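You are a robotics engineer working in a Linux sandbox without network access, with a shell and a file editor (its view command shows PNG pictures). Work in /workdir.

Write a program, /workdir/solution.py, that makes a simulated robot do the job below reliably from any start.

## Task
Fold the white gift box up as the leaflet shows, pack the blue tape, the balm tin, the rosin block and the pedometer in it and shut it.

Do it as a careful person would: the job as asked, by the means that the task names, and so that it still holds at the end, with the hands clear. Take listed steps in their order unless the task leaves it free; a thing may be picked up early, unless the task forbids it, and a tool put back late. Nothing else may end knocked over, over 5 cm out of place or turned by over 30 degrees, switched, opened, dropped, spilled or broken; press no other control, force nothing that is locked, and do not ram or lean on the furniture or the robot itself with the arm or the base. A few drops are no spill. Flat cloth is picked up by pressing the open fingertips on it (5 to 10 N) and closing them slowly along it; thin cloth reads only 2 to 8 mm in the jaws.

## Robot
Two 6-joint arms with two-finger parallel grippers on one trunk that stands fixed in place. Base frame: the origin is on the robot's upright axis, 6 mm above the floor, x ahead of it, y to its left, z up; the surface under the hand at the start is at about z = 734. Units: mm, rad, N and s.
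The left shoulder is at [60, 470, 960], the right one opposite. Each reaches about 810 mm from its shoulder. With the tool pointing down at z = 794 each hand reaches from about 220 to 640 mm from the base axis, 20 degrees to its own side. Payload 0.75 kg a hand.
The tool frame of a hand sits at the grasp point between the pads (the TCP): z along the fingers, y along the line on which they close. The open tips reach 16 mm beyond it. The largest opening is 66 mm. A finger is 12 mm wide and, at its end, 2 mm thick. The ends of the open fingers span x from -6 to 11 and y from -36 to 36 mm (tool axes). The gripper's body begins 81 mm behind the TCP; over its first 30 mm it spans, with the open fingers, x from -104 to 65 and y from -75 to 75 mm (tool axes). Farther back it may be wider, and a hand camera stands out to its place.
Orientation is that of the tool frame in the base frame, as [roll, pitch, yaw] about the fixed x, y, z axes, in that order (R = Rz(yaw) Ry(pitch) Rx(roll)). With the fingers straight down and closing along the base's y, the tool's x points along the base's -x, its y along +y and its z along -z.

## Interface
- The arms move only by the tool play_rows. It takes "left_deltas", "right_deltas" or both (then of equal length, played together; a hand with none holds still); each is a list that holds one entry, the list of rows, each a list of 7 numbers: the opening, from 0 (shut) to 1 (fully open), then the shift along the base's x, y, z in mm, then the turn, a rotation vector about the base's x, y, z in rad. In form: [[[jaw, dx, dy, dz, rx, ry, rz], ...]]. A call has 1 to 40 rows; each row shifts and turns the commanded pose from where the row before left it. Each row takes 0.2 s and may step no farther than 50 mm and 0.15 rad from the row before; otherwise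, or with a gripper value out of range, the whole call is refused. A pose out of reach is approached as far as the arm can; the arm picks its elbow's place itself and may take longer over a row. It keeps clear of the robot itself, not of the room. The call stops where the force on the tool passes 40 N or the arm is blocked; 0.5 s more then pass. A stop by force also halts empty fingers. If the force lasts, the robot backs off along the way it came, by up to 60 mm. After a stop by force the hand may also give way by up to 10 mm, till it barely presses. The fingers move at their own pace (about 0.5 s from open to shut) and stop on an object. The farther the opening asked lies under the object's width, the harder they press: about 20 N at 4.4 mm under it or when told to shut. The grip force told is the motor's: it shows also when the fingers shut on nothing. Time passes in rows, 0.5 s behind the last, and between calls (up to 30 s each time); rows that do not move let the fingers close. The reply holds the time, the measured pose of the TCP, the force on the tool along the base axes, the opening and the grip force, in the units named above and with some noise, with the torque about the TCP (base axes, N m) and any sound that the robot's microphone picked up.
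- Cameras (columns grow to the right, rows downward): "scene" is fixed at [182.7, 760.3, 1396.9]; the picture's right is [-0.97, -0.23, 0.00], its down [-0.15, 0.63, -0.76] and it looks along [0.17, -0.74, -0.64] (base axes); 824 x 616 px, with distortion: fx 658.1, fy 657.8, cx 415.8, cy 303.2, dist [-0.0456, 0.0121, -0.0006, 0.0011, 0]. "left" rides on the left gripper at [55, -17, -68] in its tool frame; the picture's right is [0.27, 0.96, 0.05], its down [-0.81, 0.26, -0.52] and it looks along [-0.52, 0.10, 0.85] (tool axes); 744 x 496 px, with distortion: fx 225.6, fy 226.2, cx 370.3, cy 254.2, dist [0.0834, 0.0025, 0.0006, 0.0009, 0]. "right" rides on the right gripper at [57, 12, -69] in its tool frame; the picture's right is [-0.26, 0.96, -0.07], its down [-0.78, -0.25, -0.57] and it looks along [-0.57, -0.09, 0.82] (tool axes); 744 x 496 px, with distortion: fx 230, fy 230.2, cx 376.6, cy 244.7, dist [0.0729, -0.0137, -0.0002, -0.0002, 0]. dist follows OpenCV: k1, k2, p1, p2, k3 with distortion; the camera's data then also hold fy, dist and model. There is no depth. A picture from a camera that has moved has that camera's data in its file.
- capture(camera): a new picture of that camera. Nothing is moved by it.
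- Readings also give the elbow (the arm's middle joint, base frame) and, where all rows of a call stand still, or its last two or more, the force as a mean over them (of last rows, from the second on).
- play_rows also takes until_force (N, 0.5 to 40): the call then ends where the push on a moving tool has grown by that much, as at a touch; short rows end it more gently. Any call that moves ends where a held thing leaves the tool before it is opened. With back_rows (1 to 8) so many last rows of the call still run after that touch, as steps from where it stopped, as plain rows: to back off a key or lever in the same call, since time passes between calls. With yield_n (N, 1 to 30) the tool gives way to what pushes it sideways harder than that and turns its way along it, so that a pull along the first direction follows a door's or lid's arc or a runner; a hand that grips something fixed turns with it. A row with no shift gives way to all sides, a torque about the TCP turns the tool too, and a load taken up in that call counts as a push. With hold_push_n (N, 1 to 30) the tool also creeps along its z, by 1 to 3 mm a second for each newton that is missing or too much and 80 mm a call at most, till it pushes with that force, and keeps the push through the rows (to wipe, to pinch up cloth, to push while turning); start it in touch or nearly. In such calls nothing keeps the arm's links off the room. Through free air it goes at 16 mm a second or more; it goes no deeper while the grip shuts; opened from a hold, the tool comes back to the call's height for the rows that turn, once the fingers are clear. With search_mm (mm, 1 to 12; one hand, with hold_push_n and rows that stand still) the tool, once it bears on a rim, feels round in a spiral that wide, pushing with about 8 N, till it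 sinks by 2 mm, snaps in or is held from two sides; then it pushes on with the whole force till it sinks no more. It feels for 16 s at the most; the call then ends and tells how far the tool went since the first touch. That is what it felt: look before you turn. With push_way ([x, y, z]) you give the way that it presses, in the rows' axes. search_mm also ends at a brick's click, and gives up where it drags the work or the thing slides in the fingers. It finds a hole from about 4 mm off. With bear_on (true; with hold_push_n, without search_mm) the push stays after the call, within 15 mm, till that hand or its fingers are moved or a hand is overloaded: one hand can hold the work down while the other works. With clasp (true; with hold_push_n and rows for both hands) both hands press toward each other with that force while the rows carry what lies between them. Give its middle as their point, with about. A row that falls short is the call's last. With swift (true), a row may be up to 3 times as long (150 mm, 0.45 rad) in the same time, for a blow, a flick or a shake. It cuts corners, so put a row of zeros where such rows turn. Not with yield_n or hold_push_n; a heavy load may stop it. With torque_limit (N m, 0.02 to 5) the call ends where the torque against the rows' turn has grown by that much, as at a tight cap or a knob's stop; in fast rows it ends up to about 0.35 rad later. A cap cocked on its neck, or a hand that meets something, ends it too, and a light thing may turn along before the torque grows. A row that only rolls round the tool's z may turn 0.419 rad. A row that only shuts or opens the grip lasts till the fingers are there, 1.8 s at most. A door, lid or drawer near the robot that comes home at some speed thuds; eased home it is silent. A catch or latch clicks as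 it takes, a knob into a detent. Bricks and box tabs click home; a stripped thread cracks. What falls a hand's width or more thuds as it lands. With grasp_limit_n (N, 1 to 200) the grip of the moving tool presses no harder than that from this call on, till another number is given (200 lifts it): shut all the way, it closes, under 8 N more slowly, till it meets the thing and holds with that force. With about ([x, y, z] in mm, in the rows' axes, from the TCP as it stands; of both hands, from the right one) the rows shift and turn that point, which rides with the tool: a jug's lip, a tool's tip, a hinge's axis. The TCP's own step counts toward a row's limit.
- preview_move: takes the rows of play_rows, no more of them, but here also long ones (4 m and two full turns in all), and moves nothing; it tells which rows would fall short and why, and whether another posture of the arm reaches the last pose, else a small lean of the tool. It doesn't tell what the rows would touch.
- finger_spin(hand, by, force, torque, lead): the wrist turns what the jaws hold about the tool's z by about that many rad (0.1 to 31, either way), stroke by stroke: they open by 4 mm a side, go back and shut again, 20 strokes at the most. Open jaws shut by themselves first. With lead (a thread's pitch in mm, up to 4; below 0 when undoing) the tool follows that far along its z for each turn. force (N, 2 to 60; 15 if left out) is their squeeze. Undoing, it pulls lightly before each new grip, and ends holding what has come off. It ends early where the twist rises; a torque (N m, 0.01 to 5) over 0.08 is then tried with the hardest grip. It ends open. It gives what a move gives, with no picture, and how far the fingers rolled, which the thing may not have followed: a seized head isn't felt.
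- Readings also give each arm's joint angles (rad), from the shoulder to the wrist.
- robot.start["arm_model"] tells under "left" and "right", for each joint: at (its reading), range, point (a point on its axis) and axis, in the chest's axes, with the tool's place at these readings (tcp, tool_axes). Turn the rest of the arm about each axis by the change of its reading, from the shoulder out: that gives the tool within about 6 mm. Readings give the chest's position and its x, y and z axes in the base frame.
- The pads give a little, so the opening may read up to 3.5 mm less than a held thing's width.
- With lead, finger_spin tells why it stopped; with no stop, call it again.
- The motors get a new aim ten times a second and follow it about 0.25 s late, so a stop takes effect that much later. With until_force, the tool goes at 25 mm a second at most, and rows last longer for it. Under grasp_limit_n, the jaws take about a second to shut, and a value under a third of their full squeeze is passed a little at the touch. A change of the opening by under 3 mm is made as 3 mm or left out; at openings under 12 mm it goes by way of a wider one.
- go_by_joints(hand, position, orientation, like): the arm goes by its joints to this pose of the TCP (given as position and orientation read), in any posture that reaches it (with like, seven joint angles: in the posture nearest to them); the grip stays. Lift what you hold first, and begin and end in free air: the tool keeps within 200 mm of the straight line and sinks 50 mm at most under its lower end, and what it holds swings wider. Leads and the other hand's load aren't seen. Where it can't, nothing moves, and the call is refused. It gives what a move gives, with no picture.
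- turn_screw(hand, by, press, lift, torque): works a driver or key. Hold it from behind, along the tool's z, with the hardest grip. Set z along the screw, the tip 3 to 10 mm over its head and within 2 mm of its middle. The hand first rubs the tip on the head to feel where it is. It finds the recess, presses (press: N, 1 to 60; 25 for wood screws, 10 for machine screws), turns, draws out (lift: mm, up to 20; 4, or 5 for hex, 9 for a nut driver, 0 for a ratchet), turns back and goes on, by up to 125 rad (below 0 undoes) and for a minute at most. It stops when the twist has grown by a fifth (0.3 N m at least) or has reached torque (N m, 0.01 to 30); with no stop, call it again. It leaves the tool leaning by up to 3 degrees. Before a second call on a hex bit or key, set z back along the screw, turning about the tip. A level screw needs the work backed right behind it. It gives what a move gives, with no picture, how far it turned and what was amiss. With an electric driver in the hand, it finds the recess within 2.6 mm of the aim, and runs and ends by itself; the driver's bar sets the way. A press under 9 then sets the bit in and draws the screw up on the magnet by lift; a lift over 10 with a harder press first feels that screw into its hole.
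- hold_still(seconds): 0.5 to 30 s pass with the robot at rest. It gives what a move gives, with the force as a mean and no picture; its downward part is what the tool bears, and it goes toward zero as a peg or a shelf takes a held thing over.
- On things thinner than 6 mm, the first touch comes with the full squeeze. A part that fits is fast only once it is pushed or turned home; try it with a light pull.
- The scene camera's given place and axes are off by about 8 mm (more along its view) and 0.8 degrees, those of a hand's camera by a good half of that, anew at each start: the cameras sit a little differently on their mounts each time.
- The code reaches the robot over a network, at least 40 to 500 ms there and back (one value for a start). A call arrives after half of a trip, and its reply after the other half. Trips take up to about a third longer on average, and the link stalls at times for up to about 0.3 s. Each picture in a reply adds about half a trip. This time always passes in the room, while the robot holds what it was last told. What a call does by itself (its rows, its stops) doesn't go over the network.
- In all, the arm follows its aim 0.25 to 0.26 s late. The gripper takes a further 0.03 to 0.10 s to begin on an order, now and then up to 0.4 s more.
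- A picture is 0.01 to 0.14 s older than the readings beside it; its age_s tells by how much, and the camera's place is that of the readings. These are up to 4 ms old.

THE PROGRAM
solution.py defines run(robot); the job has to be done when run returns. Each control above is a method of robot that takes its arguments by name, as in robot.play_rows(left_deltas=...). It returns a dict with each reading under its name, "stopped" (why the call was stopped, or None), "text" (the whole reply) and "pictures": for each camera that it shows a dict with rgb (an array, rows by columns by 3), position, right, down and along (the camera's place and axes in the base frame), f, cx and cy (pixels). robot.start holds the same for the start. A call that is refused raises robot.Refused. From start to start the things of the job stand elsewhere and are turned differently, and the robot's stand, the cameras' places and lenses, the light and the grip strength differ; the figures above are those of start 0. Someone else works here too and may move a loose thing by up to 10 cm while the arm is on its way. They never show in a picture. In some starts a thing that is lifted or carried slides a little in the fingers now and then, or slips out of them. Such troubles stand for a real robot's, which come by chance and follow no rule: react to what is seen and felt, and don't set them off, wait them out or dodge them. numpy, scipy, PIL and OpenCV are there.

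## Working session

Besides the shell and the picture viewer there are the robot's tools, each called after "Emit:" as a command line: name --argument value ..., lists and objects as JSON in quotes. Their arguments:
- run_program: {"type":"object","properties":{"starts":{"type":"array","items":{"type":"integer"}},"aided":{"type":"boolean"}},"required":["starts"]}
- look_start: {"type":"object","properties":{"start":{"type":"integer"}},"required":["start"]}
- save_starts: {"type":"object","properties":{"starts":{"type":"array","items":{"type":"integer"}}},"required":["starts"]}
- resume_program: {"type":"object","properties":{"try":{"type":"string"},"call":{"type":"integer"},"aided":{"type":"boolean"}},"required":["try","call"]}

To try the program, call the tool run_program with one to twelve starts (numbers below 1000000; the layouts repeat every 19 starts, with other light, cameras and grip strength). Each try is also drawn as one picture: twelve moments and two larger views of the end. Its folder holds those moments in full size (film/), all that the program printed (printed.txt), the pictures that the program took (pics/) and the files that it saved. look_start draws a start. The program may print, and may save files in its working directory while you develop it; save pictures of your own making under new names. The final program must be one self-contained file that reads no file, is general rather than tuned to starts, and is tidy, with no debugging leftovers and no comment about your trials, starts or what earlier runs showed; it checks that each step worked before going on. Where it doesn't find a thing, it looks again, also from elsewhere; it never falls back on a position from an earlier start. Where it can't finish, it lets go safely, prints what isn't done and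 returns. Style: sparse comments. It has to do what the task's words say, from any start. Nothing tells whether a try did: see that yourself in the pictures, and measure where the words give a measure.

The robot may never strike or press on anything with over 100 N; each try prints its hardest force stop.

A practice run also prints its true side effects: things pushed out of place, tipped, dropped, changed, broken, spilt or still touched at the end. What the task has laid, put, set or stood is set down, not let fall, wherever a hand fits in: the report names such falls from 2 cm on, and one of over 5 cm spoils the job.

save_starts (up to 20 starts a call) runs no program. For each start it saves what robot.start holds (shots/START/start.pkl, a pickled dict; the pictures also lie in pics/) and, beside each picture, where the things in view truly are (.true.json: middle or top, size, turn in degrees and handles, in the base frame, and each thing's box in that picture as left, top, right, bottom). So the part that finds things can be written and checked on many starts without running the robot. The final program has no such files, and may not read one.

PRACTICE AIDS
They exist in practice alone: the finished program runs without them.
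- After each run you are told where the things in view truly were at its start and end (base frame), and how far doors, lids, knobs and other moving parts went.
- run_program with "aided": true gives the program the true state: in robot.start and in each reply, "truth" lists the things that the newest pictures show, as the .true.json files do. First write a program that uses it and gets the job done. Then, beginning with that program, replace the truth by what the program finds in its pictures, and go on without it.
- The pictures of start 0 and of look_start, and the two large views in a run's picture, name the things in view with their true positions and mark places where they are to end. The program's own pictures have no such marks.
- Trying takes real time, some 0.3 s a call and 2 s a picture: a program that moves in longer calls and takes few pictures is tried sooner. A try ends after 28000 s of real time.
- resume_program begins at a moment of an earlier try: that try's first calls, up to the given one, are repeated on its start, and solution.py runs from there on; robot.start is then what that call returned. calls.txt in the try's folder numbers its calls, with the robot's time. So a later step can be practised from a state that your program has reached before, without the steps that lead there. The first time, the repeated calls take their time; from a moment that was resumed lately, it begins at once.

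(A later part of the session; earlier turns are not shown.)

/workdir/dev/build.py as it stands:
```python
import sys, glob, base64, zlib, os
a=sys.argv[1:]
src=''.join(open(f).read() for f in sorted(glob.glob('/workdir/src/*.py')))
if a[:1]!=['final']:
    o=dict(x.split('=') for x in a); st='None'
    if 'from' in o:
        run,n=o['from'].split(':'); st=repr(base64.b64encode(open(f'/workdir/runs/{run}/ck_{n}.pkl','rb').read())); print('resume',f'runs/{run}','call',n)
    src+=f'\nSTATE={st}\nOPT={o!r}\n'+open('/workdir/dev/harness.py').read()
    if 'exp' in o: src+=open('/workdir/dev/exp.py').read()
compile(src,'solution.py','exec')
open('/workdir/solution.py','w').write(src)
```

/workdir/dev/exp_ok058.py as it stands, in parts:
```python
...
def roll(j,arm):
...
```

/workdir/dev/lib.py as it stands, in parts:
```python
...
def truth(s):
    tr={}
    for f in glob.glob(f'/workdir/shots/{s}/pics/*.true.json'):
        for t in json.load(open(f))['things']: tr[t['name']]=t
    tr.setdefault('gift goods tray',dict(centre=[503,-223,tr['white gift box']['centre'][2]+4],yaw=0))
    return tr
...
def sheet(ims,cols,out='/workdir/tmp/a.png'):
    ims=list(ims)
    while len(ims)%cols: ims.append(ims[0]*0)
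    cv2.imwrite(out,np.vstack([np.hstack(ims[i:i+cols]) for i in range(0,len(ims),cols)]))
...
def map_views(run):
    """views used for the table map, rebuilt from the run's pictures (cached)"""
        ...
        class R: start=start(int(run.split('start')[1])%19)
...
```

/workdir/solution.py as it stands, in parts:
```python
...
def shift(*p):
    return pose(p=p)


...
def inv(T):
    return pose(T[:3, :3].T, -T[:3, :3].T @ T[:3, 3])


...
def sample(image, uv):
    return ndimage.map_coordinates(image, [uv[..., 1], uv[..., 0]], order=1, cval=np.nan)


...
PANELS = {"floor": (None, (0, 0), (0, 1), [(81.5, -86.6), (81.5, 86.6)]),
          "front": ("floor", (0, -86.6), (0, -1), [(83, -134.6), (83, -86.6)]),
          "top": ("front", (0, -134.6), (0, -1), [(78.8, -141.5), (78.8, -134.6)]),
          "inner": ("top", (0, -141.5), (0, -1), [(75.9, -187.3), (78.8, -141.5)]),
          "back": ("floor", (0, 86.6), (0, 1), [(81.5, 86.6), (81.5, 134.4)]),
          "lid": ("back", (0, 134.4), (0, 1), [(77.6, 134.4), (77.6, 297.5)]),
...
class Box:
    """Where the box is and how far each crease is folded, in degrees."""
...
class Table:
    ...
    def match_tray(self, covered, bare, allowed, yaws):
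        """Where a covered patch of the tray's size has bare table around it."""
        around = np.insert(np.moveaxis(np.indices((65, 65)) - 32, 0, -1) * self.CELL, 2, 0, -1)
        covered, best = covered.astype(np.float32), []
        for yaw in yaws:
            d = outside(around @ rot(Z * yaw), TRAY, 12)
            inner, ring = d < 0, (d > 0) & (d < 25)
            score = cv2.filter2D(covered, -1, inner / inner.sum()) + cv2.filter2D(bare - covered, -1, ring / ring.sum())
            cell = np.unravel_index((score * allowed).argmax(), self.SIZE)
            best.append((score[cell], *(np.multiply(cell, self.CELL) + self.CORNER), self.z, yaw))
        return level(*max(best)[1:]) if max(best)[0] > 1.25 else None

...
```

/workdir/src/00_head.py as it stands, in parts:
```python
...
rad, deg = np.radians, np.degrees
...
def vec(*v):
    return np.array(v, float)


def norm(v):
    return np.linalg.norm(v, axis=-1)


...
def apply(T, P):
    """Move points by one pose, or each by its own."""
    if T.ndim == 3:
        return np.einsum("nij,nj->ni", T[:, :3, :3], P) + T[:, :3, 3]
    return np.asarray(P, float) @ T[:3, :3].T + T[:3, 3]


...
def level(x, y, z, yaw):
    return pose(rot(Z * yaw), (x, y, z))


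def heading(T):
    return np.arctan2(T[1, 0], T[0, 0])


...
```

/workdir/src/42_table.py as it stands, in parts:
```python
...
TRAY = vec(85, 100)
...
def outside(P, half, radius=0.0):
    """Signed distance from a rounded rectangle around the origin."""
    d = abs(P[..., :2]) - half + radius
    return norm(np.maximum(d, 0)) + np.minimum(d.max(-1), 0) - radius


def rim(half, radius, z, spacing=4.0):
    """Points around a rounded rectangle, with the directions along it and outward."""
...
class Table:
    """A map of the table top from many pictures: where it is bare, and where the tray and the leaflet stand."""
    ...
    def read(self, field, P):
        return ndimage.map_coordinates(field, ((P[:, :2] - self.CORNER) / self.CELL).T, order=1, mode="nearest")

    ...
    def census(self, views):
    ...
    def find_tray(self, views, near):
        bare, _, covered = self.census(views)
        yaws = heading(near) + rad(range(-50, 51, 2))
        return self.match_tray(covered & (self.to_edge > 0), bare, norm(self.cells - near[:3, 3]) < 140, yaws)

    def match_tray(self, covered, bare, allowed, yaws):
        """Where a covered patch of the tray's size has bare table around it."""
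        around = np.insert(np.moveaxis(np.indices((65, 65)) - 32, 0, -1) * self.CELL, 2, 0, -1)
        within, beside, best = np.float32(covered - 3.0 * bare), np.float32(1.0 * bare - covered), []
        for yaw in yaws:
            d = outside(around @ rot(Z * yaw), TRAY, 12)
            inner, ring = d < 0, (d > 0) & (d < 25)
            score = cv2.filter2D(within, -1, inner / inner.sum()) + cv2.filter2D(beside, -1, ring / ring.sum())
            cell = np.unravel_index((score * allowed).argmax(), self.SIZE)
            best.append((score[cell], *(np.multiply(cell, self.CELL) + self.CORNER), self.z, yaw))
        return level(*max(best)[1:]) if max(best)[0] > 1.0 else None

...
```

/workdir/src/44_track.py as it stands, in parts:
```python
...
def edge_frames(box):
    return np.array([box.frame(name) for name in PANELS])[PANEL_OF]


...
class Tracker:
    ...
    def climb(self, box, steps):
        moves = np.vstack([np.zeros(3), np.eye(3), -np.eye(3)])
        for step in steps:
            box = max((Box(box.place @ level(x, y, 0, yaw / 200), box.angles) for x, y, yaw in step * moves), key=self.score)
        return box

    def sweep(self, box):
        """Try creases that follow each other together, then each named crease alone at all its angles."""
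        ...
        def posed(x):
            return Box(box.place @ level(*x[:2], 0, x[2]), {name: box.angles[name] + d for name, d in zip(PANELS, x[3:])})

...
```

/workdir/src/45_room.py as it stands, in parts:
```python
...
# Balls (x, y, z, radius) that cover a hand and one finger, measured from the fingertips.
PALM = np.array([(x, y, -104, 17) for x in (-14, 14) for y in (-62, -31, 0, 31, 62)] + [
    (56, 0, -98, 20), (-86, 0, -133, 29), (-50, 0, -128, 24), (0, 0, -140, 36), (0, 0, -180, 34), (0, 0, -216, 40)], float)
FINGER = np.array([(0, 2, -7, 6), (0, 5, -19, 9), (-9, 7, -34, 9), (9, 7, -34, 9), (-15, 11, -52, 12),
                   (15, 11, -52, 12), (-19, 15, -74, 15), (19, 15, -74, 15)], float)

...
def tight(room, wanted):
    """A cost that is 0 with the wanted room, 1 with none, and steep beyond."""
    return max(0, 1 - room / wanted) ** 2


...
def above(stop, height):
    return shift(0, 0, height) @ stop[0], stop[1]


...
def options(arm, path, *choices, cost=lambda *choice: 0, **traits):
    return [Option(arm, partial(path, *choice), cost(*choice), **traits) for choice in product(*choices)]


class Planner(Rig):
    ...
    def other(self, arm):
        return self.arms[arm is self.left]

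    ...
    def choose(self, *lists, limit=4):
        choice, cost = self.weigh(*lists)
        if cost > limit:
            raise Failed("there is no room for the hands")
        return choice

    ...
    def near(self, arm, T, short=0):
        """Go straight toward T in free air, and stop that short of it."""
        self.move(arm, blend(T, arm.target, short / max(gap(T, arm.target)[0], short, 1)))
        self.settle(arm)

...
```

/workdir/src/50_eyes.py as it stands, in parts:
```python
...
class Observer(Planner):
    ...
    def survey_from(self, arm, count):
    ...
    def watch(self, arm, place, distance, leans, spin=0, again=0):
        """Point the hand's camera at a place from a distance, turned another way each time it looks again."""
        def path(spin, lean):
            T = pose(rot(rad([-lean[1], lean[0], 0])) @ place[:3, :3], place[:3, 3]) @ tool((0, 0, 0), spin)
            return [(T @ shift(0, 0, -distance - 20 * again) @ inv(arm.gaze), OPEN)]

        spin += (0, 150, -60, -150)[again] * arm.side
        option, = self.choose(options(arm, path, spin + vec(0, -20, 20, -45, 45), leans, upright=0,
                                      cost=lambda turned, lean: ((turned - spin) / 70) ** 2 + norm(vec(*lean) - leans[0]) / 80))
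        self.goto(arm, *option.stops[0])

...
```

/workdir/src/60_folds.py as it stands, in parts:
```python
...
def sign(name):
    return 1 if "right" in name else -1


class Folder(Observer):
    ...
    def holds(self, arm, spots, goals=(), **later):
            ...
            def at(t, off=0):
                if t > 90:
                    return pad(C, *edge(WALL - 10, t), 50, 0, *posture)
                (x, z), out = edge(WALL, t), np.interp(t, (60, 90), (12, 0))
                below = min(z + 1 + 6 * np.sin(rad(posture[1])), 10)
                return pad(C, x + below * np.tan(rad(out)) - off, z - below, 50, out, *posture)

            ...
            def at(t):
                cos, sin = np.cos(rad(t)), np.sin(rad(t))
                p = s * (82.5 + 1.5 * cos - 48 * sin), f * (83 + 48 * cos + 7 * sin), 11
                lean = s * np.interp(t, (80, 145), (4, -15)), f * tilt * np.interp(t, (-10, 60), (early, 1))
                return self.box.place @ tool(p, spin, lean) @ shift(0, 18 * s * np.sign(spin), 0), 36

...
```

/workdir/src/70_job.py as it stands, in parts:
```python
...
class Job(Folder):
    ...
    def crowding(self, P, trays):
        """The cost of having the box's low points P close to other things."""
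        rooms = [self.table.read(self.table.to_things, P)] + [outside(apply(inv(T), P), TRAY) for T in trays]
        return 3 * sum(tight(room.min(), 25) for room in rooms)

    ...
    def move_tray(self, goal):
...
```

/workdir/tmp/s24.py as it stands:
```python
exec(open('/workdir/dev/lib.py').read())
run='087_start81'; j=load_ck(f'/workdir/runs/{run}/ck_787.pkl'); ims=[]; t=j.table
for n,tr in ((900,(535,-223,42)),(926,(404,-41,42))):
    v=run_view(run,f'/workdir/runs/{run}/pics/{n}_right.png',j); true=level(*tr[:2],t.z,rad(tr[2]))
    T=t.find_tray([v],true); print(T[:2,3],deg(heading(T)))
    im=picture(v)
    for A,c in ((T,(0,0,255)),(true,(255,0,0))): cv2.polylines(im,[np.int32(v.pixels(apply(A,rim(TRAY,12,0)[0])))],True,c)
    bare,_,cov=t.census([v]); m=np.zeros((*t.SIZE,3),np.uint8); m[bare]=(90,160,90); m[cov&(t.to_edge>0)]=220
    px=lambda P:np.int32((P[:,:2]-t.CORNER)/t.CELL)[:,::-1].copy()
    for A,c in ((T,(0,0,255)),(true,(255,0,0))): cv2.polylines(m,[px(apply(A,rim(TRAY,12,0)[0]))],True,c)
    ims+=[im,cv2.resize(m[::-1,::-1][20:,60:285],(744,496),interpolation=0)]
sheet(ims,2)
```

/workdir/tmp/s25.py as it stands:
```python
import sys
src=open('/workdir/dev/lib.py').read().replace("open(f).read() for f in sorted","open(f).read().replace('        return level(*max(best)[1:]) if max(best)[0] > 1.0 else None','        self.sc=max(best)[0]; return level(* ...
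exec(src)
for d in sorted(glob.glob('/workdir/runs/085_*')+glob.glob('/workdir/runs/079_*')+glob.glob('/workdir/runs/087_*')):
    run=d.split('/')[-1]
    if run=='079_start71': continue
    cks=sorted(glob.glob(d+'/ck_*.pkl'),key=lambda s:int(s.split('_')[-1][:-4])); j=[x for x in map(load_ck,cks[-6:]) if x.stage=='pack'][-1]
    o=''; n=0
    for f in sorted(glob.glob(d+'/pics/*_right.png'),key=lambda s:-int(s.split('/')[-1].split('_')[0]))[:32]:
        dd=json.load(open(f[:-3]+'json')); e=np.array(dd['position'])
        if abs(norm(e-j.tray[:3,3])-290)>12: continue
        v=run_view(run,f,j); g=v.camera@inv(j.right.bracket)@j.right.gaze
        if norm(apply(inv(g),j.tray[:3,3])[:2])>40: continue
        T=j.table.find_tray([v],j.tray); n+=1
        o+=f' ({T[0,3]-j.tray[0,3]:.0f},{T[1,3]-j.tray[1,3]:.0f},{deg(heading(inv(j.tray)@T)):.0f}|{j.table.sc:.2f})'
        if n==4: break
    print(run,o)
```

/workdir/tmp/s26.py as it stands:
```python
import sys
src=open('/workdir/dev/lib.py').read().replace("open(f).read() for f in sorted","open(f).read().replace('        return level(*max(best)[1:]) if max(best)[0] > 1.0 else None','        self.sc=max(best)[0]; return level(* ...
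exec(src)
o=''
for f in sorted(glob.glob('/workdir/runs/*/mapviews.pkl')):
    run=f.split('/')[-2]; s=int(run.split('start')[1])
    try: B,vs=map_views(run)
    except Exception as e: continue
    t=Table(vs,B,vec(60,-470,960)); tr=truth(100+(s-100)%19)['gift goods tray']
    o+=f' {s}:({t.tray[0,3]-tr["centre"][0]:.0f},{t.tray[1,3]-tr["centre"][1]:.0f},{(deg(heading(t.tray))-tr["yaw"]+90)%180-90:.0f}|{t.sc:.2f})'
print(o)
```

```bash
cd /workdir && sed -i "s/open(f).read().replace('        return/open(f).read().replace('3.0 * bare',sys.argv[1]+' * bare').replace('        return/" tmp/s26.py tmp/s25.py && (python3 tmp/s26.py 0.0 > tmp/o1 & python3 tmp/s26.py 1.0 > tmp/o2; wait; cat tmp/o1 tmp/o2); python3 tmp/s25.py 1.0 | grep "_start72\|_start81\|_start87\|start57\|start94"
```

```text
 20:(2,-4,1|1.48) 22:(5,-1,-1|1.79) 24:(0,-1,0|1.84) 25:(10,19,-89|1.45) 27:(2,2,2|1.68) 29:(-3,12,89|1.39) 30:(5,-2,-2|1.78) 31:(-4,3,0|1.82) 32:(-1,0,1|1.66) 33:(1,-6,-1|1.87) 35:(1,-7,0|1.68) 37:(-4,-2,-1|1.73) 19:(-8,-8,2|1.51) 21:(-68,-12,-24|1.65) 22:(5,-1,-1|1.79) 23:(8,-1,1|1.62) 24:(0,-1,0|1.84) 25:(10,19,-89|1.44) 26:(24,-25,-89|1.42) 28:(7,5,2|1.78) 32:(-1,0,1|1.67) 33:(1,-6,-1|1.87) 34:(2,-1,-1|1.79) 36:(-1,5,4|1.83) 39:(2,-4,1|1.46) 40:(-68,-7,-24|1.76) 41:(5,-1,1|1.72) 42:(3,-1,1|1.69) 44:(10,19,-89|1.43) 46:(2,-3,2|1.58) 48:(-93,12,-1|1.76) 49:(0,3,0|1.49) 50:(-4,3,0|1.84) 53:(2,-1,1|1.83) 54:(1,-2,0|1.67) 56:(-4,-2,-1|1.74)
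 20:(-3,-4,1|1.44) 22:(5,-1,1|1.79) 24:(0,-1,0|1.78) 25:(5,-1,3|1.43) 27:(2,2,2|1.56) 29:(12,-3,-1|1.33) 30:(5,-2,-2|1.78) 31:(-4,3,0|1.78) 32:(-1,0,1|1.52) 33:(1,-6,-1|1.81) 35:(1,-7,0|1.61) 37:(-4,-2,-1|1.73) 19:(-8,-8,2|1.37) 21:(-68,-12,-24|1.53) 22:(5,-1,-1|1.79) 23:(8,-1,1|1.48) 24:(0,-1,0|1.78) 25:(5,-1,3|1.42) 26:(24,-25,-89|1.31) 28:(7,5,2|1.72) 32:(-1,0,1|1.53) 33:(1,-6,-1|1.82) 34:(2,-1,-1|1.73) 36:(-1,5,4|1.79) 39:(2,-4,1|1.44) 40:(-68,-7,-24|1.67) 41:(5,-1,1|1.66) 42:(3,-1,1|1.58) 44:(5,4,1|1.42) 46:(2,-3,2|1.48) 48:(-93,12,-1|1.68) 49:(0,-2,-4|1.47) 50:(-4,3,0|1.83) 53:(2,-1,1|1.81) 54:(1,-2,0|1.54) 56:(-4,-2,-1|1.74)
079_start57  (5,0,0|1.30) (5,0,0|1.29) (5,-5,0|1.17) (5,0,0|1.20)
079_start72  (0,0,18|1.20) (0,0,18|1.20) (0,-5,18|1.21) (0,-5,18|1.14)
085_start81  (-5,-10,8|1.23) (-5,-10,6|1.22) (-5,-10,8|1.24) (-5,-10,8|1.23)
085_start87  (10,5,-2|1.24) (10,5,-2|1.26) (5,-5,-2|1.27) (10,-5,-4|1.29)
085_start94  (10,40,16|1.29) (10,40,16|1.30) (5,35,16|1.33) (5,35,16|1.34)
087_start81  (-5,-10,10|1.22) (-5,-10,10|1.26) (-5,-10,10|1.24) (-5,-10,10|1.20)
```

```bash
cd /workdir && cat > tmp/s27.py <<'E'
exec(open('/workdir/dev/lib.py').read())
ims=[]
for s in (26,29,25,19,48,23,32,46):
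    run=glob.glob(f'/workdir/runs/*_start{s}/mapviews.pkl')[0].split('/')[-2]
    B,vs=map_views(run); t=Table(vs,B,vec(60,-470,960)); tr=truth(100+(s-100)%19)['gift goods tray']; true=level(*tr['centre'][:2],0,rad(tr['yaw']))
    bare,_,cov=t.census(vs); m=np.zeros((*t.SIZE,3),np.uint8); m[bare]=(90,160,90); m[cov]=220
    m=cv2.resize(m,None,fx=2,fy=2,interpolation=0)
    px=lambda P:np.int32((P[:,:2]-t.CORNER)/t.CELL*2+1)[:,::-1].copy()
    for A,c in ((t.tray,(0,0,255)),(true,(255,0,0))): cv2.polylines(m,[px(apply(A,rim(TRAY,12,0)[0]))],True,c)
    m=m[::-1,::-1][80:,240:].copy(); cv2.putText(m,run,(5,20),0,.6,(0,0,255)); ims.append(m)
sheet(ims,4)
E
python3 tmp/s27.py
```

```text
(no output)
```

View /workdir/tmp/a.png

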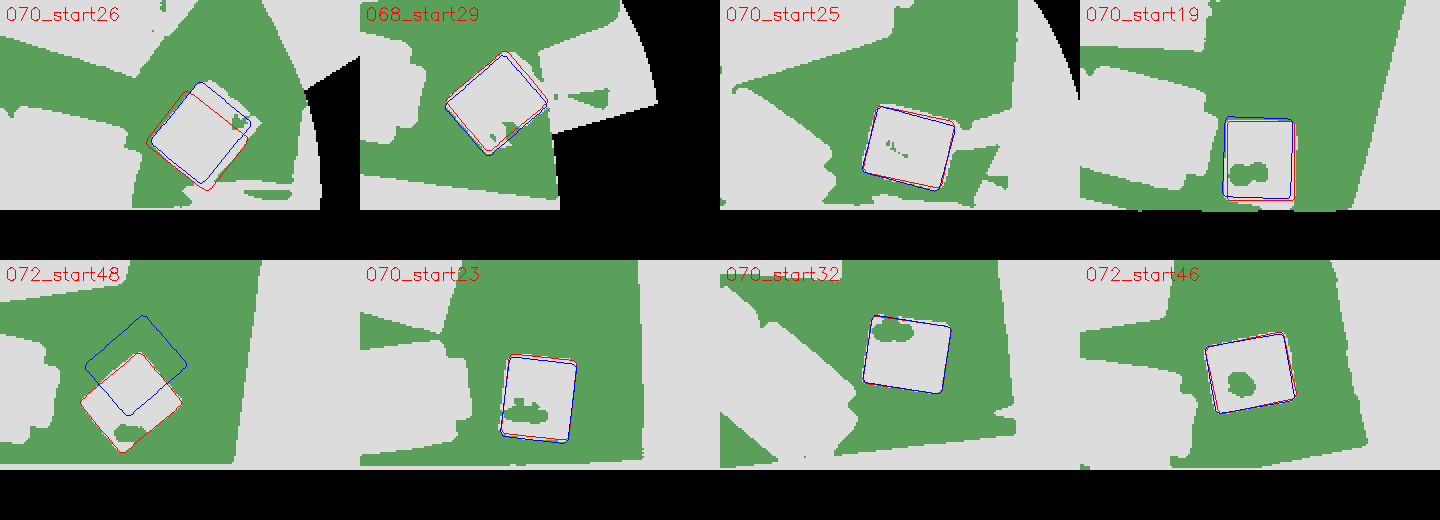

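```bash
cd /workdir && dev/p <<'E'
sub('src/42_table.py', '''        within, beside, best = np.float32(covered - 3.0 * bare), np.float32(1.0 * bare - covered), []
''', '''        within, beside, best = np.float32(covered | unseen), np.float32(bare) - covered, []
''', '''max(best)[0] > 1.0 else''', '''max(best)[0] > 1.25 else''',
'''    def match_tray(self, covered, bare, allowed, yaws):''', '''    def match_tray(self, covered, bare, allowed, yaws, unseen=False):''',
'''        yaws = heading(near) + rad(range(-50, 51, 2))
        return self.match_tray(covered & (self.to_edge > 0), bare, norm(self.cells - near[:3, 3]) < 140, yaws)
''', '''        close, yaws = norm(self.cells - near[:3, 3]) < 140, heading(near) + rad(range(-50, 51, 2))
        return self.match_tray(covered & (self.to_edge > 0), bare, close, yaws, ~bare & ~covered)
''')
E
sed -i "s/> 1.0 else None/> 1.25 else None/" tmp/s25.py tmp/s26.py; python3 tmp/s24.py; python3 tmp/s25.py 0
```

```text
[ 540. -225.] 44.00000000000001
[410. -40.] 40.0
079_start57  (5,0,0|1.31) (5,0,0|1.29) (5,0,0|1.22) (5,0,0|1.24)
079_start60  (5,-5,0|1.44) (5,-5,0|1.45) (5,-5,0|1.43) (5,-5,0|1.41)
079_start62  (0,5,-0|1.60) (0,5,-0|1.63) (0,0,-0|1.61) (0,0,-0|1.60)
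079_start63  (0,-5,0|1.58) (0,-5,0|1.61) (0,-5,0|1.60) (0,-5,0|1.60)
079_start64  (5,0,2|1.41) (5,5,2|1.41) (5,0,2|1.43) (5,0,4|1.39)
079_start66  (0,0,0|1.45) (0,0,0|1.44) (0,0,0|1.45) (0,0,0|1.45)
079_start67  (0,5,8|1.55) (5,5,2|1.57) (5,5,2|1.56) (5,0,2|1.56)
079_start70  (10,-5,-2|1.54) (5,0,-2|1.51) (5,0,-2|1.40) (5,0,-2|1.45)
079_start72  (-10,-5,6|1.39) (-10,0,8|1.40) (-10,0,8|1.41) (-15,-5,6|1.38)
079_start74  (-5,0,0|1.67) (-5,0,0|1.66) (-5,0,0|1.67) (-5,0,0|1.66)
079_start75  (0,-5,-0|1.52) (0,-5,-0|1.52) (0,-5,-0|1.50) (0,-5,-0|1.52)
085_start77  (5,0,-4|1.45) (5,0,-4|1.45) (5,0,-4|1.47) (5,0,-4|1.47)
085_start78  (5,0,-4|1.44) (5,0,-4|1.43) (5,0,-4|1.43) (5,0,-4|1.44)
085_start80  (0,10,6|1.51) (10,5,-2|1.44) (5,5,0|1.50) (5,5,0|1.46)
085_start81  (-5,-10,8|1.42) (-10,-10,10|1.40) (-5,-10,8|1.44) (-5,-10,8|1.43)
085_start84  (5,0,-2|1.49) (5,-5,-2|1.48) (0,0,-2|1.43) (0,-5,-2|1.41)
085_start86  (5,5,-0|1.37) (5,5,-0|1.38) (5,10,-0|1.38) (0,0,2|1.36)
085_start87  (10,5,-2|1.38) (10,5,-2|1.39) (5,-5,-2|1.41) (5,-5,-2|1.41)
085_start88  (0,-10,-6|1.50) (0,-10,-6|1.50) (0,-10,-6|1.51) (0,-10,-6|1.50)
085_start90  (5,-5,0|1.38) (5,-5,0|1.41) (5,-5,0|1.41) (5,-5,0|1.40)
085_start91  (-5,0,0|1.42) (-5,0,0|1.44) (-5,0,0|1.43) (-5,0,0|1.42)
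085_start92  (-5,-5,0|1.49) (0,-5,0|1.48) (-5,-5,0|1.48) (-5,-5,0|1.49)
085_start94  (10,40,16|1.35) (10,40,16|1.36) (5,35,16|1.40) (5,35,16|1.40)
087_start81  (-5,-10,10|1.44) (-5,-10,10|1.46) (-5,-10,10|1.44) (-10,-10,10|1.44)
```

```bash
cd /workdir && awk 'length($0)>120 {print FILENAME":"FNR":"$0}' src/*.py; python3 -m pyflakes --version 2>&1; python3 -m pycodestyle --version 2>&1
```

```text
src/40_survey.py:42:        self.sightings.append((view.arm, view.q, len(self.places) - 1, inv(T), np.linalg.cholesky(np.linalg.inv(cov)).T))
src/42_table.py:37:        self.cells = cells = np.insert(np.moveaxis(np.indices(self.SIZE), 0, -1) * self.CELL + self.CORNER, 2, self.z, -1)
src/44_track.py:60:            box = max((Box(box.place @ level(x, y, 0, yaw / 200), box.angles) for x, y, yaw in step * moves), key=self.score)
src/44_track.py:77:            box = max(self.sweep(self.climb(self.prior, steps)), self.climb(self.sweep(self.prior), steps), key=self.score)
src/44_track.py:98:                shows = (sample(mask, uv + 2.5 * n) == 0) & (sample(view.light, line).min(1) > 45) & (abs(beyond[:, -1]) > 0.5)
src/44_track.py:106:            return Box(box.place @ level(*x[:2], 0, x[2]), {name: box.angles[name] + d for name, d in zip(PANELS, x[3:])})
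src/44_track.py:119:            matches = [m for camera in range(len(self.views)) for m in self.matches(camera, edge_frames(posed(x)), reach)]
src/45_room.py:7:    (56, 0, -98, 20), (-86, 0, -133, 29), (-50, 0, -128, 24), (0, 0, -140, 36), (0, 0, -180, 34), (0, 0, -216, 40)], float)
src/50_eyes.py:130:                views = self.survey_from(self.left, 5) + self.survey_from(self.right, 6) + self.survey_from(self.left, 2)
src/50_eyes.py:156:                                      cost=lambda turned, lean: ((turned - spin) / 70) ** 2 + norm(vec(*lean) - leans[0]) / 80))
src/50_eyes.py:182:                self.watch(self.right, place, 290, [*product((-10, 0, -25), np.roll((0, -30, 15, -15), -again))], 0, again)
src/60_folds.py:145:        return options(arm, path, (90, -90), tilts, step=3, upright=2), self.holds(self.other(arm), [(sign(name) * 89, 0)])
src/60_folds.py:234:                over = (15, 85, 42, 46, 2), (33, 72, 38, 58, 4), (39, 54, 27, 56, 5), (38, 38, 14, 50, 6), (33, 24, 6, 41, 6)
src/60_folds.py:240:            return [*come, *[(*stop, inward * 3) for stop in up], *[(*at(*stop), inward * 3 - Z * n) for *stop, n in over],
src/60_folds.py:248:        """Tip the box forward by a side so that the other hand gets under the lid, then hold it while the lid goes up."""
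src/60_folds.py:264:            return [above(at(0, 30), 55), at(0, 30), partial(self.pinch, other), *map(at, (8, 16, 24 + 4 * self.attempt)),
src/70_job.py:11:         Fold(Folder.fold_side, "right", "left side", 68, {"left side": 87, "left front ear": -18, "left back ear": -18}),
src/70_job.py:12:         Fold(Folder.fold_side, "left", "right side", 68, {"right side": 87, "right front ear": -12, "right back ear": -12}),
src/70_job.py:125:                rooms = [self.table.read(field, apply(T, outline)) for field in (self.table.to_edge, self.table.to_things)]
src/70_job.py:129:            self.move_tray(min((shift(x, y, 0) @ self.tray for x in range(-150, 151, 15) for y in range(-360, 0, 15)), key=unfit))
src/70_job.py:140:            missed = any(tries[k] >= max(tries[i], 1) for k in range(i + 1, len(folds)) if folds[k].panel == folds[i].panel)
src/70_job.py:221:            height, tilt = np.interp(outside(apply(inv(self.box.place), p), 88), (60, 110), (66, 36)), norm(R[:2] @ A[2, :3])
python3.13: No module named pyflakes
python3.13: No module named pycodestyle
```

```bash
cd /workdir && cp -r src tmp/src_before_wrap && dev/p <<'E'
sub('src/40_survey.py', '''        self.sightings.append((view.arm, view.q, len(self.places) - 1, inv(T), np.linalg.cholesky(np.linalg.inv(cov)).T))
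''', '''        W = np.linalg.cholesky(np.linalg.inv(cov)).T
        self.sightings.append((view.arm, view.q, len(self.places) - 1, inv(T), W))
''')
sub('src/42_table.py', '''        self.cells = cells = np.insert(np.moveaxis(np.indices(self.SIZE), 0, -1) * self.CELL + self.CORNER, 2, self.z, -1)
''', '''        indices = np.moveaxis(np.indices(self.SIZE), 0, -1)
        self.cells = cells = np.insert(indices * self.CELL + self.CORNER, 2, self.z, -1)
''')
sub('src/44_track.py', '''            box = max((Box(box.place @ level(x, y, 0, yaw / 200), box.angles) for x, y, yaw in step * moves), key=self.score)
''', '''            boxes = [Box(box.place @ level(x, y, 0, yaw / 200), box.angles) for x, y, yaw in step * moves]
            box = max(boxes, key=self.score)
''', '''            box = max(self.sweep(self.climb(self.prior, steps)), self.climb(self.sweep(self.prior), steps), key=self.score)
''', '''            boxes = self.sweep(self.climb(self.prior, steps)), self.climb(self.sweep(self.prior), steps)
            box = max(boxes, key=self.score)
''', '''                shows = (sample(mask, uv + 2.5 * n) == 0) & (sample(view.light, line).min(1) > 45) & (abs(beyond[:, -1]) > 0.5)
''', '''                lit = sample(view.light, line).min(1) > 45
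                shows = (sample(mask, uv + 2.5 * n) == 0) & lit & (abs(beyond[:, -1]) > 0.5)
''', '''            return Box(box.place @ level(*x[:2], 0, x[2]), {name: box.angles[name] + d for name, d in zip(PANELS, x[3:])})
''', '''            angles = {name: box.angles[name] + change for name, change in zip(PANELS, x[3:])}
            return Box(box.place @ level(*x[:2], 0, x[2]), angles)
''', '''            matches = [m for camera in range(len(self.views)) for m in self.matches(camera, edge_frames(posed(x)), reach)]
''', '''            frames = edge_frames(posed(x))
            matches = [match for camera in range(len(self.views)) for match in self.matches(camera, frames, reach)]
''')
sub('src/45_room.py', '''PALM = np.array([(x, y, -104, 17) for x in (-14, 14) for y in (-62, -31, 0, 31, 62)] + [
    (56, 0, -98, 20), (-86, 0, -133, 29), (-50, 0, -128, 24), (0, 0, -140, 36), (0, 0, -180, 34), (0, 0, -216, 40)], float)
''', '''PALM = np.array([(x, y, -104, 17) for x in (-14, 14) for y in (-62, -31, 0, 31, 62)]
                + [(56, 0, -98, 20), (-86, 0, -133, 29), (-50, 0, -128, 24)]
                + [(0, 0, -140, 36), (0, 0, -180, 34), (0, 0, -216, 40)], float)
''')
sub('src/50_eyes.py', '''                views = self.survey_from(self.left, 5) + self.survey_from(self.right, 6) + self.survey_from(self.left, 2)
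''', '''                rounds = (self.left, 5), (self.right, 6), (self.left, 2)
                views = [view for arm, count in rounds for view in self.survey_from(arm, count)]
''', '''        spin += (0, 150, -60, -150)[again] * arm.side
        option, = self.choose(options(arm, path, spin + vec(0, -20, 20, -45, 45), leans, upright=0,
                                      cost=lambda turned, lean: ((turned - spin) / 70) ** 2 + norm(vec(*lean) - leans[0]) / 80))
''', '''        def askew(turned, lean):
            return ((turned - spin) / 70) ** 2 + norm(vec(*lean) - leans[0]) / 80

        spin += (0, 150, -60, -150)[again] * arm.side
        option, = self.choose(options(arm, path, spin + vec(0, -20, 20, -45, 45), leans, upright=0, cost=askew))
''', '''                self.watch(self.right, place, 290, [*product((-10, 0, -25), np.roll((0, -30, 15, -15), -again))], 0, again)
''', '''                leans = [*product((-10, 0, -25), np.roll((0, -30, 15, -15), -again))]
                self.watch(self.right, place, 290, leans, 0, again)
''')
sub('src/60_folds.py', '''        return options(arm, path, (90, -90), tilts, step=3, upright=2), self.holds(self.other(arm), [(sign(name) * 89, 0)])
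''', '''        return (options(arm, path, (90, -90), tilts, step=3, upright=2),
                self.holds(self.other(arm), [(sign(name) * 89, 0)]))
''', '''                over = (15, 85, 42, 46, 2), (33, 72, 38, 58, 4), (39, 54, 27, 56, 5), (38, 38, 14, 50, 6), (33, 24, 6, 41, 6)
''', '''                over = ((15, 85, 42, 46, 2), (33, 72, 38, 58, 4),
                        (39, 54, 27, 56, 5), (38, 38, 14, 50, 6), (33, 24, 6, 41, 6))
''', '''            return [*come, *[(*stop, inward * 3) for stop in up], *[(*at(*stop), inward * 3 - Z * n) for *stop, n in over],
''', '''            return [*come, *[(*stop, inward * 3) for stop in up],
                    *[(*at(*stop), inward * 3 - Z * force) for *stop, force in over],
''', '''"""Tip the box forward by a side so that the other hand gets under the lid, then hold it while the lid goes up."""''',
'''"""Tip the box forward so that the other hand gets under the lid, then hold it while the lid goes up."""''',
'''            return [above(at(0, 30), 55), at(0, 30), partial(self.pinch, other), *map(at, (8, 16, 24 + 4 * self.attempt)),
                    tipped, at(12), (*at(0), -Z * 7), flat, at(0), partial(self.grip, other, 30), above(at(0, 30), 55)]
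''', '''            return [above(at(0, 30), 55), at(0, 30), partial(self.pinch, other),
                    *map(at, (8, 16, 24 + 4 * self.attempt)), tipped, at(12), (*at(0), -Z * 7), flat,
                    at(0), partial(self.grip, other, 30), above(at(0, 30), 55)]
''')
sub('src/70_job.py', '''"left side", 68, {"left side": 87,''', '''"left side", 68,
              {"left side": 87,''', '''"right side", 68, {"right side": 87,''', '''"right side", 68,
              {"right side": 87,''',
'''                rooms = [self.table.read(field, apply(T, outline)) for field in (self.table.to_edge, self.table.to_things)]
                return (self.crowding(card, [T]) + tight(np.min(rooms), 30)
                        + norm(T[:2, 3] - (400, -250)) / 300)

            self.move_tray(min((shift(x, y, 0) @ self.tray for x in range(-150, 151, 15) for y in range(-360, 0, 15)), key=unfit))
''', '''                room = self.table.read(np.minimum(self.table.to_edge, self.table.to_things), apply(T, outline)).min()
                return self.crowding(card, [T]) + tight(room, 30) + norm(T[:2, 3] - (400, -250)) / 300

            places = [shift(x, y, 0) @ self.tray for x in range(-150, 151, 15) for y in range(-360, 0, 15)]
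            self.move_tray(min(places, key=unfit))
''', '''            missed = any(tries[k] >= max(tries[i], 1) for k in range(i + 1, len(folds)) if folds[k].panel == folds[i].panel)
''', '''            later = [k for k in range(i + 1, len(folds)) if folds[k].panel == folds[i].panel]
            missed = any(tries[k] >= max(tries[i], 1) for k in later)
''', '''            height, tilt = np.interp(outside(apply(inv(self.box.place), p), 88), (60, 110), (66, 36)), norm(R[:2] @ A[2, :3])
''', '''            height = np.interp(outside(apply(inv(self.box.place), p), 88), (60, 110), (66, 36))
            tilt = norm(R[:2] @ A[2, :3])
''')
sub('dev/build.py', "if a[:1]!=['final']:", "import re; src=re.sub(r'\\n{4,}','\\n\\n\\n',src)\nif a[:1]!=['final']:")
E
python3 dev/build.py final; awk 'length($0)>120 {print FNR":"$0}' solution.py; grep -n -B3 "^# ------" solution.py | grep -v "^--" | awk 'NR%4==2' | grep -v -- "-$"; python3 dev/mock.py 103 104
python3 - <<'E'
import ast,re
s=open('/workdir/solution.py').read(); t=ast.parse(s)
names=[n.name for n in ast.walk(t) if isinstance(n,(ast.FunctionDef,ast.ClassDef))]+[x.id for n in t.body if isinstance(n,ast.Assign) for x in ast.walk(n.targets[0]) if isinstance(x,ast.Name)]
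print([n for n in set(names) if len(re.findall(r'\b'+n+r'\b',s))<2]); print(re.findall(r'.*print\(.*|.*open\(.*|.*truth.*',s))
E
```

```text
103: [382,80,11 c3.7] [382,70,11 c3.5] holds start start fold fold fold fold start roll [420,45,12 c3.4] pinch fold fold [420,45,15 c2.1] raise(2.1) [410,25,20 c1.4] pinch bend bend bend trans trans trans trans closi DONE calls 596
104: [372,100,11 c7.1] [382,70,11 c3.0] pinch holds(27.4) holds start start fold fold fold fold start roll [430,35,9 c3.2] pinch fold fold [440,35,12 c2.1] raise(2.1) [390,45,23 c1.1] pinch bend bend bend trans trans trans trans [420,45,14 c0.6] pinch pinch closi DONE calls 624
['run']
['        print(f"Stopped: {trouble}. Not done: {\', \'.join(todo.values())}.")']
```

```bash
cd /workdir && python3 dev/build.py final && md5sum solution.py && tail -16 solution.py
```

```text
9d7cc955535eec9fd5c0cc5c90643d0b  solution.py
        self.bring_box(self.site, 10)
        self.move_tray(home)


def run(robot):
    job, todo = Job(robot), dict(Job.STAGES)
    try:
        for stage in Job.STAGES:
            getattr(job, stage)()
            del todo[stage]
    except (Failed, robot.Refused) as trouble:
        job.let_go()
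        print(f"Stopped: {trouble}. Not done: {', '.join(todo.values())}.")
    for arm in job.arms:
        with suppress(Failed, robot.Refused):
            job.park(arm)
```

Emit:
run_program --starts '[209,210,211,212,213,214,215,216,217,218,219,220]'

```text
start 209: the program ran to its end; ended at 2244 s after 735 calls; force stops 0; side effects: none; picture: runs/088_start209/film.png
truly, at the start (base frame, mm): white gift box middle [390.0, 57.0, 740.0], turned -14.0 degrees; blue tape middle [272.0, -260.0, 752.0], turned 16.0 degrees; white gift box inside top [391.0, 58.0, 741.0], turned -14.0 degrees; balm tin middle [288.0, -204.0, 752.0], turned -5.0 degrees; rosin block middle [359.0, -218.0, 752.0], turned 115.0 degrees; pedometer middle [374.0, -292.0, 751.0], turned 23.0 degrees; white gift box left front ear middle [261.0, -28.0, 740.0], turned to -0.0 degrees (shut 90.0, open 0.0); white gift box front wall middle [364.0, -51.0, 740.0], turned to -0.0 degrees (shut 90.0, open 0.0); white gift box left side middle [288.0, 81.0, 740.0], turned to 0.0 degrees (shut 90.0, open 0.0); white gift box wall top middle [358.0, -78.0, 740.0], turned to -0.0 degrees (shut 90.0, open 0.0); white gift box inner wall middle [352.0, -104.0, 740.0], turned to 0.0 degrees (shut 90.0, open 0.0); white gift box right front ear middle [467.0, -77.0, 740.0], turned to -0.0 degrees (shut 90.0, open 0.0); gift goods tray middle [313.0, -247.0, 743.0], turned -92.0 degrees; white gift box left back ear middle [314.0, 188.0, 740.0], turned to 0.0 degrees (shut 90.0, open 0.0); white gift box right side middle [493.0, 32.0, 740.0], turned to 0.0 degrees (shut 90.0, open 0.0); white gift box back wall middle [416.0, 164.0, 740.0], turned to -0.0 degrees (shut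 90.0, open 0.0)
truly, at the end (base frame, mm): white gift box middle [408.0, 50.0, 740.0], turned 13.0 degrees; white gift box inside top [407.0, 52.0, 741.0], turned 13.0 degrees; gift goods tray middle [313.0, -247.0, 743.0], turned -92.0 degrees; white gift box back wall middle [388.0, 135.0, 764.0], turned to 88.4 degrees (shut 90.0, open 0.0); white gift box right back ear middle [443.0, 144.0, 764.0], turned to 89.5 degrees (shut 90.0, open 0.0); white gift box lid middle [406.0, 56.0, 784.0], turned to 93.9 degrees (shut 90.0, open 0.0); white gift box wall top middle [426.0, -31.0, 788.0], turned to 79.6 degrees (shut 90.0, open 0.0); white gift box left lid wing middle [331.0, 37.0, 766.0], turned to 89.1 degrees (shut 90.0, open 0.0); white gift box left side middle [328.0, 32.0, 764.0], turned to 90.1 degrees (shut 90.0, open 0.0); white gift box right lid wing middle [482.0, 71.0, 766.0], turned to 88.5 degrees (shut 90.0, open 0.0); white gift box front wall middle [427.0, -35.0, 764.0], turned to 89.5 degrees (shut 90.0, open 0.0); white gift box inner wall middle [425.0, -28.0, 765.0], turned to 99.4 degrees (shut 90.0, open 0.0); white gift box right side middle [487.0, 68.0, 764.0], turned to 89.5 degrees (shut 90.0, open 0.0); white gift box right front ear middle [477.0, -20.0, 764.0], turned to 89.6 degrees (shut 90.0, open 0.0)
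truly, parts that move: white gift box left front ear turns from 90 (shut) to 0 (open) degrees: -0 at the start, -27.3 to 144.6 on the way, 89.6 at the end; white gift box front wall turns from 90 (shut) to 0 (open) degrees: -0 at the start, -0 to 90.6 on the way, 89.5 at the end; white gift box left side turns from 90 (shut) to 0 (open) degrees: 0 at the start, 0 to 145.9 on the way, 90.1 at the end; white gift box wall top turns from 90 (shut) to 0 (open) degrees: -0 at the start, -0.1 to 97.8 on the way, 79.6 at the end; white gift box inner wall turns from 90 (shut) to 0 (open) degrees: 0 at the start, 0 to 107.6 on the way, 99.4 at the end; white gift box right front ear turns from 90 (shut) to 0 (open) degrees: -0 at the start, -22.5 to 146.1 on the way, 89.6 at the end; white gift box left back ear turns from 90 (shut) to 0 (open) degrees: 0 at the start, -27.2 to 146.8 on the way, 89.5 at the end; white gift box right side turns from 90 (shut) to 0 (open) degrees: 0 at the start, 0 to 144.1 on the way, 89.5 at the end

start 210: the program ran to its end; ended at 1801 s after 662 calls; force stops 0; side effects: none; picture: runs/088_start210/film.png
truly, at the start (base frame, mm): white gift box middle [350.0, 127.0, 736.0], turned -18.0 degrees; blue tape middle [276.0, -252.0, 749.0], turned 101.0 degrees; white gift box inside top [350.0, 129.0, 738.0], turned -18.0 degrees; balm tin middle [327.0, -346.0, 749.0], turned 119.0 degrees; rosin block middle [229.0, -326.0, 749.0], turned 129.0 degrees; pedometer middle [250.0, -395.0, 748.0], turned 13.0 degrees; gift goods tray middle [273.0, -331.0, 740.0], turned 131.0 degrees; white gift box wall top middle [307.0, -4.0, 736.0], turned to -0.0 degrees (shut 90.0, open 0.0); white gift box inner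 wall middle [299.0, -30.0, 736.0], turned to 0.0 degrees (shut 90.0, open 0.0); white gift box front wall middle [316.0, 22.0, 736.0], turned to -0.0 degrees (shut 90.0, open 0.0); white gift box left front ear middle [215.0, 53.0, 736.0], turned to -0.0 degrees (shut 90.0, open 0.0); white gift box right front ear middle [415.0, -12.0, 736.0], turned to -0.0 degrees (shut 90.0, open 0.0); white gift box left side middle [249.0, 160.0, 736.0], turned to 0.0 degrees (shut 90.0, open 0.0); white gift box right side middle [450.0, 95.0, 736.0], turned to 0.0 degrees (shut 90.0, open 0.0); white gift box back wall middle [384.0, 233.0, 736.0], turned to -0.0 degrees (shut 90.0, open 0.0); white gift box left back ear middle [283.0, 265.0, 736.0], turned to 0.0 degrees (shut 90.0, open 0.0)
truly, at the end (base frame, mm): white gift box inside top [394.0, 3.0, 738.0], turned 19.0 degrees; gift goods tray middle [273.0, -331.0, 740.0], turned 131.0 degrees; white gift box wall top middle [421.0, -78.0, 785.0], turned to 79.5 degrees (shut 90.0, open 0.0); white gift box back wall middle [367.0, 84.0, 761.0], turned to 87.5 degrees (shut 90.0, open 0.0); white gift box right back ear middle [420.0, 98.0, 761.0], turned to 89.4 degrees (shut 90.0, open 0.0); white gift box front wall middle [422.0, -81.0, 761.0], turned to 89.5 degrees (shut 90.0, open 0.0); white gift box inner wall middle [420.0, -75.0, 762.0], turned to 99.5 degrees (shut 90.0, open 0.0); white gift box lid flap middle [419.0, -70.0, 758.0], turned to 84.9 degrees (shut 90.0, open 0.0); white gift box left side middle [317.0, -25.0, 761.0], turned to 89.7 degrees (shut 90.0, open 0.0); white gift box right front ear middle [471.0, -61.0, 761.0], turned to 89.6 degrees (shut 90.0, open 0.0); white gift box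 left lid wing middle [320.0, -19.0, 762.0], turned to 89.8 degrees (shut 90.0, open 0.0); white gift box lid middle [392.0, 8.0, 781.0], turned to 94.8 degrees (shut 90.0, open 0.0); white gift box right lid wing middle [467.0, 30.0, 762.0], turned to 88.2 degrees (shut 90.0, open 0.0); white gift box right side middle [472.0, 27.0, 761.0], turned to 89.6 degrees (shut 90.0, open 0.0)
truly, parts that move: white gift box wall top turns from 90 (shut) to 0 (open) degrees: -0 at the start, -0.1 to 97.5 on the way, 79.5 at the end; white gift box inner wall turns from 90 (shut) to 0 (open) degrees: 0 at the start, 0 to 108.3 on the way, 99.5 at the end; white gift box front wall turns from 90 (shut) to 0 (open) degrees: -0 at the start, -0 to 90.5 on the way, 89.5 at the end; white gift box left front ear turns from 90 (shut) to 0 (open) degrees: -0 at the start, -27.9 to 145.9 on the way, 89.6 at the end; white gift box right front ear turns from 90 (shut) to 0 (open) degrees: -0 at the start, -21.4 to 148.7 on the way, 89.6 at the end; white gift box left side turns from 90 (shut) to 0 (open) degrees: 0 at the start, 0 to 146.4 on the way, 89.7 at the end; white gift box right side turns from 90 (shut) to 0 (open) degrees: 0 at the start, 0 to 143.8 on the way, 89.6 at the end; white gift box back wall turns from 90 (shut) to 0 (open) degrees: -0 at the start, -2.1 to 90.5 on the way, 87.5 at the end

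start 211: the program ran to its end; ended at 1930 s after 739 calls; force stops 0; side effects: none; picture: runs/088_start211/film.png
truly, at the start (base frame, mm): white gift box middle [428.0, 101.0, 738.0], turned -5.0 degrees; blue tape middle [452.0, -277.0, 751.0], turned -48.0 degrees; white gift box inside top [428.0, 103.0, 740.0], turned -5.0 degrees; balm tin middle [427.0, -180.0, 751.0], turned -120.0 degrees; rosin block middle [375.0, -264.0, 751.0], turned 20.0 degrees; pedometer middle [502.0, -205.0, 750.0], turned 110.0 degrees; white gift box left side middle [323.0, 110.0, 738.0], turned to 0.0 degrees (shut 90.0, open 0.0); white gift box left front ear middle [314.0, -2.0, 738.0], turned to -0.0 degrees (shut 90.0, open 0.0); white gift box front wall middle [419.0, -9.0, 738.0], turned to -0.0 degrees (shut 90.0, open 0.0); white gift box wall top middle [417.0, -37.0, 738.0], turned to -0.0 degrees (shut 90.0, open 0.0); white gift box inner wall middle [414.0, -64.0, 738.0], turned to 0.0 degrees (shut 90.0, open 0.0); white gift box left back ear middle [332.0, 219.0, 738.0], turned to 0.0 degrees (shut 90.0, open 0.0); white gift box back wall middle [437.0, 212.0, 738.0], turned to -0.0 degrees (shut 90.0, open 0.0); white gift box right side middle [533.0, 93.0, 738.0], turned to 0.0 degrees (shut 90.0, open 0.0); white gift box right front ear middle [524.0, -20.0, 738.0], turned to -0.0 degrees (shut 90.0, open 0.0); white gift box right back ear middle [542.0, 202.0, 738.0], turned to 0.0 degrees (shut 90.0, open 0.0)
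truly, at the end (base frame, mm): white gift box inside top [407.0, 25.0, 740.0], turned 14.0 degrees; gift goods tray middle [439.0, -228.0, 742.0], turned -24.0 degrees; white gift box back wall middle [387.0, 109.0, 762.0], turned to 87.5 degrees (shut 90.0, open 0.0); white gift box right back ear middle [441.0, 118.0, 762.0], turned to 89.4 degrees (shut 90.0, open 0.0); white gift box wall top middle [428.0, -57.0, 787.0], turned to 79.4 degrees (shut 90.0, open 0.0); white gift box front wall middle [428.0, -61.0, 762.0], turned to 89.5 degrees (shut 90.0, open 0.0); white gift box inner wall middle [427.0, -54.0, 764.0], turned to 99.6 degrees (shut 90.0, open 0.0); white gift box lid middle [406.0, 31.0, 783.0], turned to 94.8 degrees (shut 90.0, open 0.0); white gift box right front ear middle [478.0, -45.0, 763.0], turned to 89.6 degrees (shut 90.0, open 0.0); white gift box left lid wing middle [331.0, 10.0, 764.0], turned to 88.6 degrees (shut 90.0, open 0.0); white gift box right lid wing middle [482.0, 47.0, 764.0], turned to 88.1 degrees (shut 90.0, open 0.0); white gift box left side middle [328.0, 4.0, 762.0], turned to 89.6 degrees (shut 90.0, open 0.0); white gift box right side middle [487.0, 43.0, 762.0], turned to 89.6 degrees (shut 90.0, open 0.0); gift box leaflet middle [694.0, 227.0, 869.0], turned -96.0 degrees
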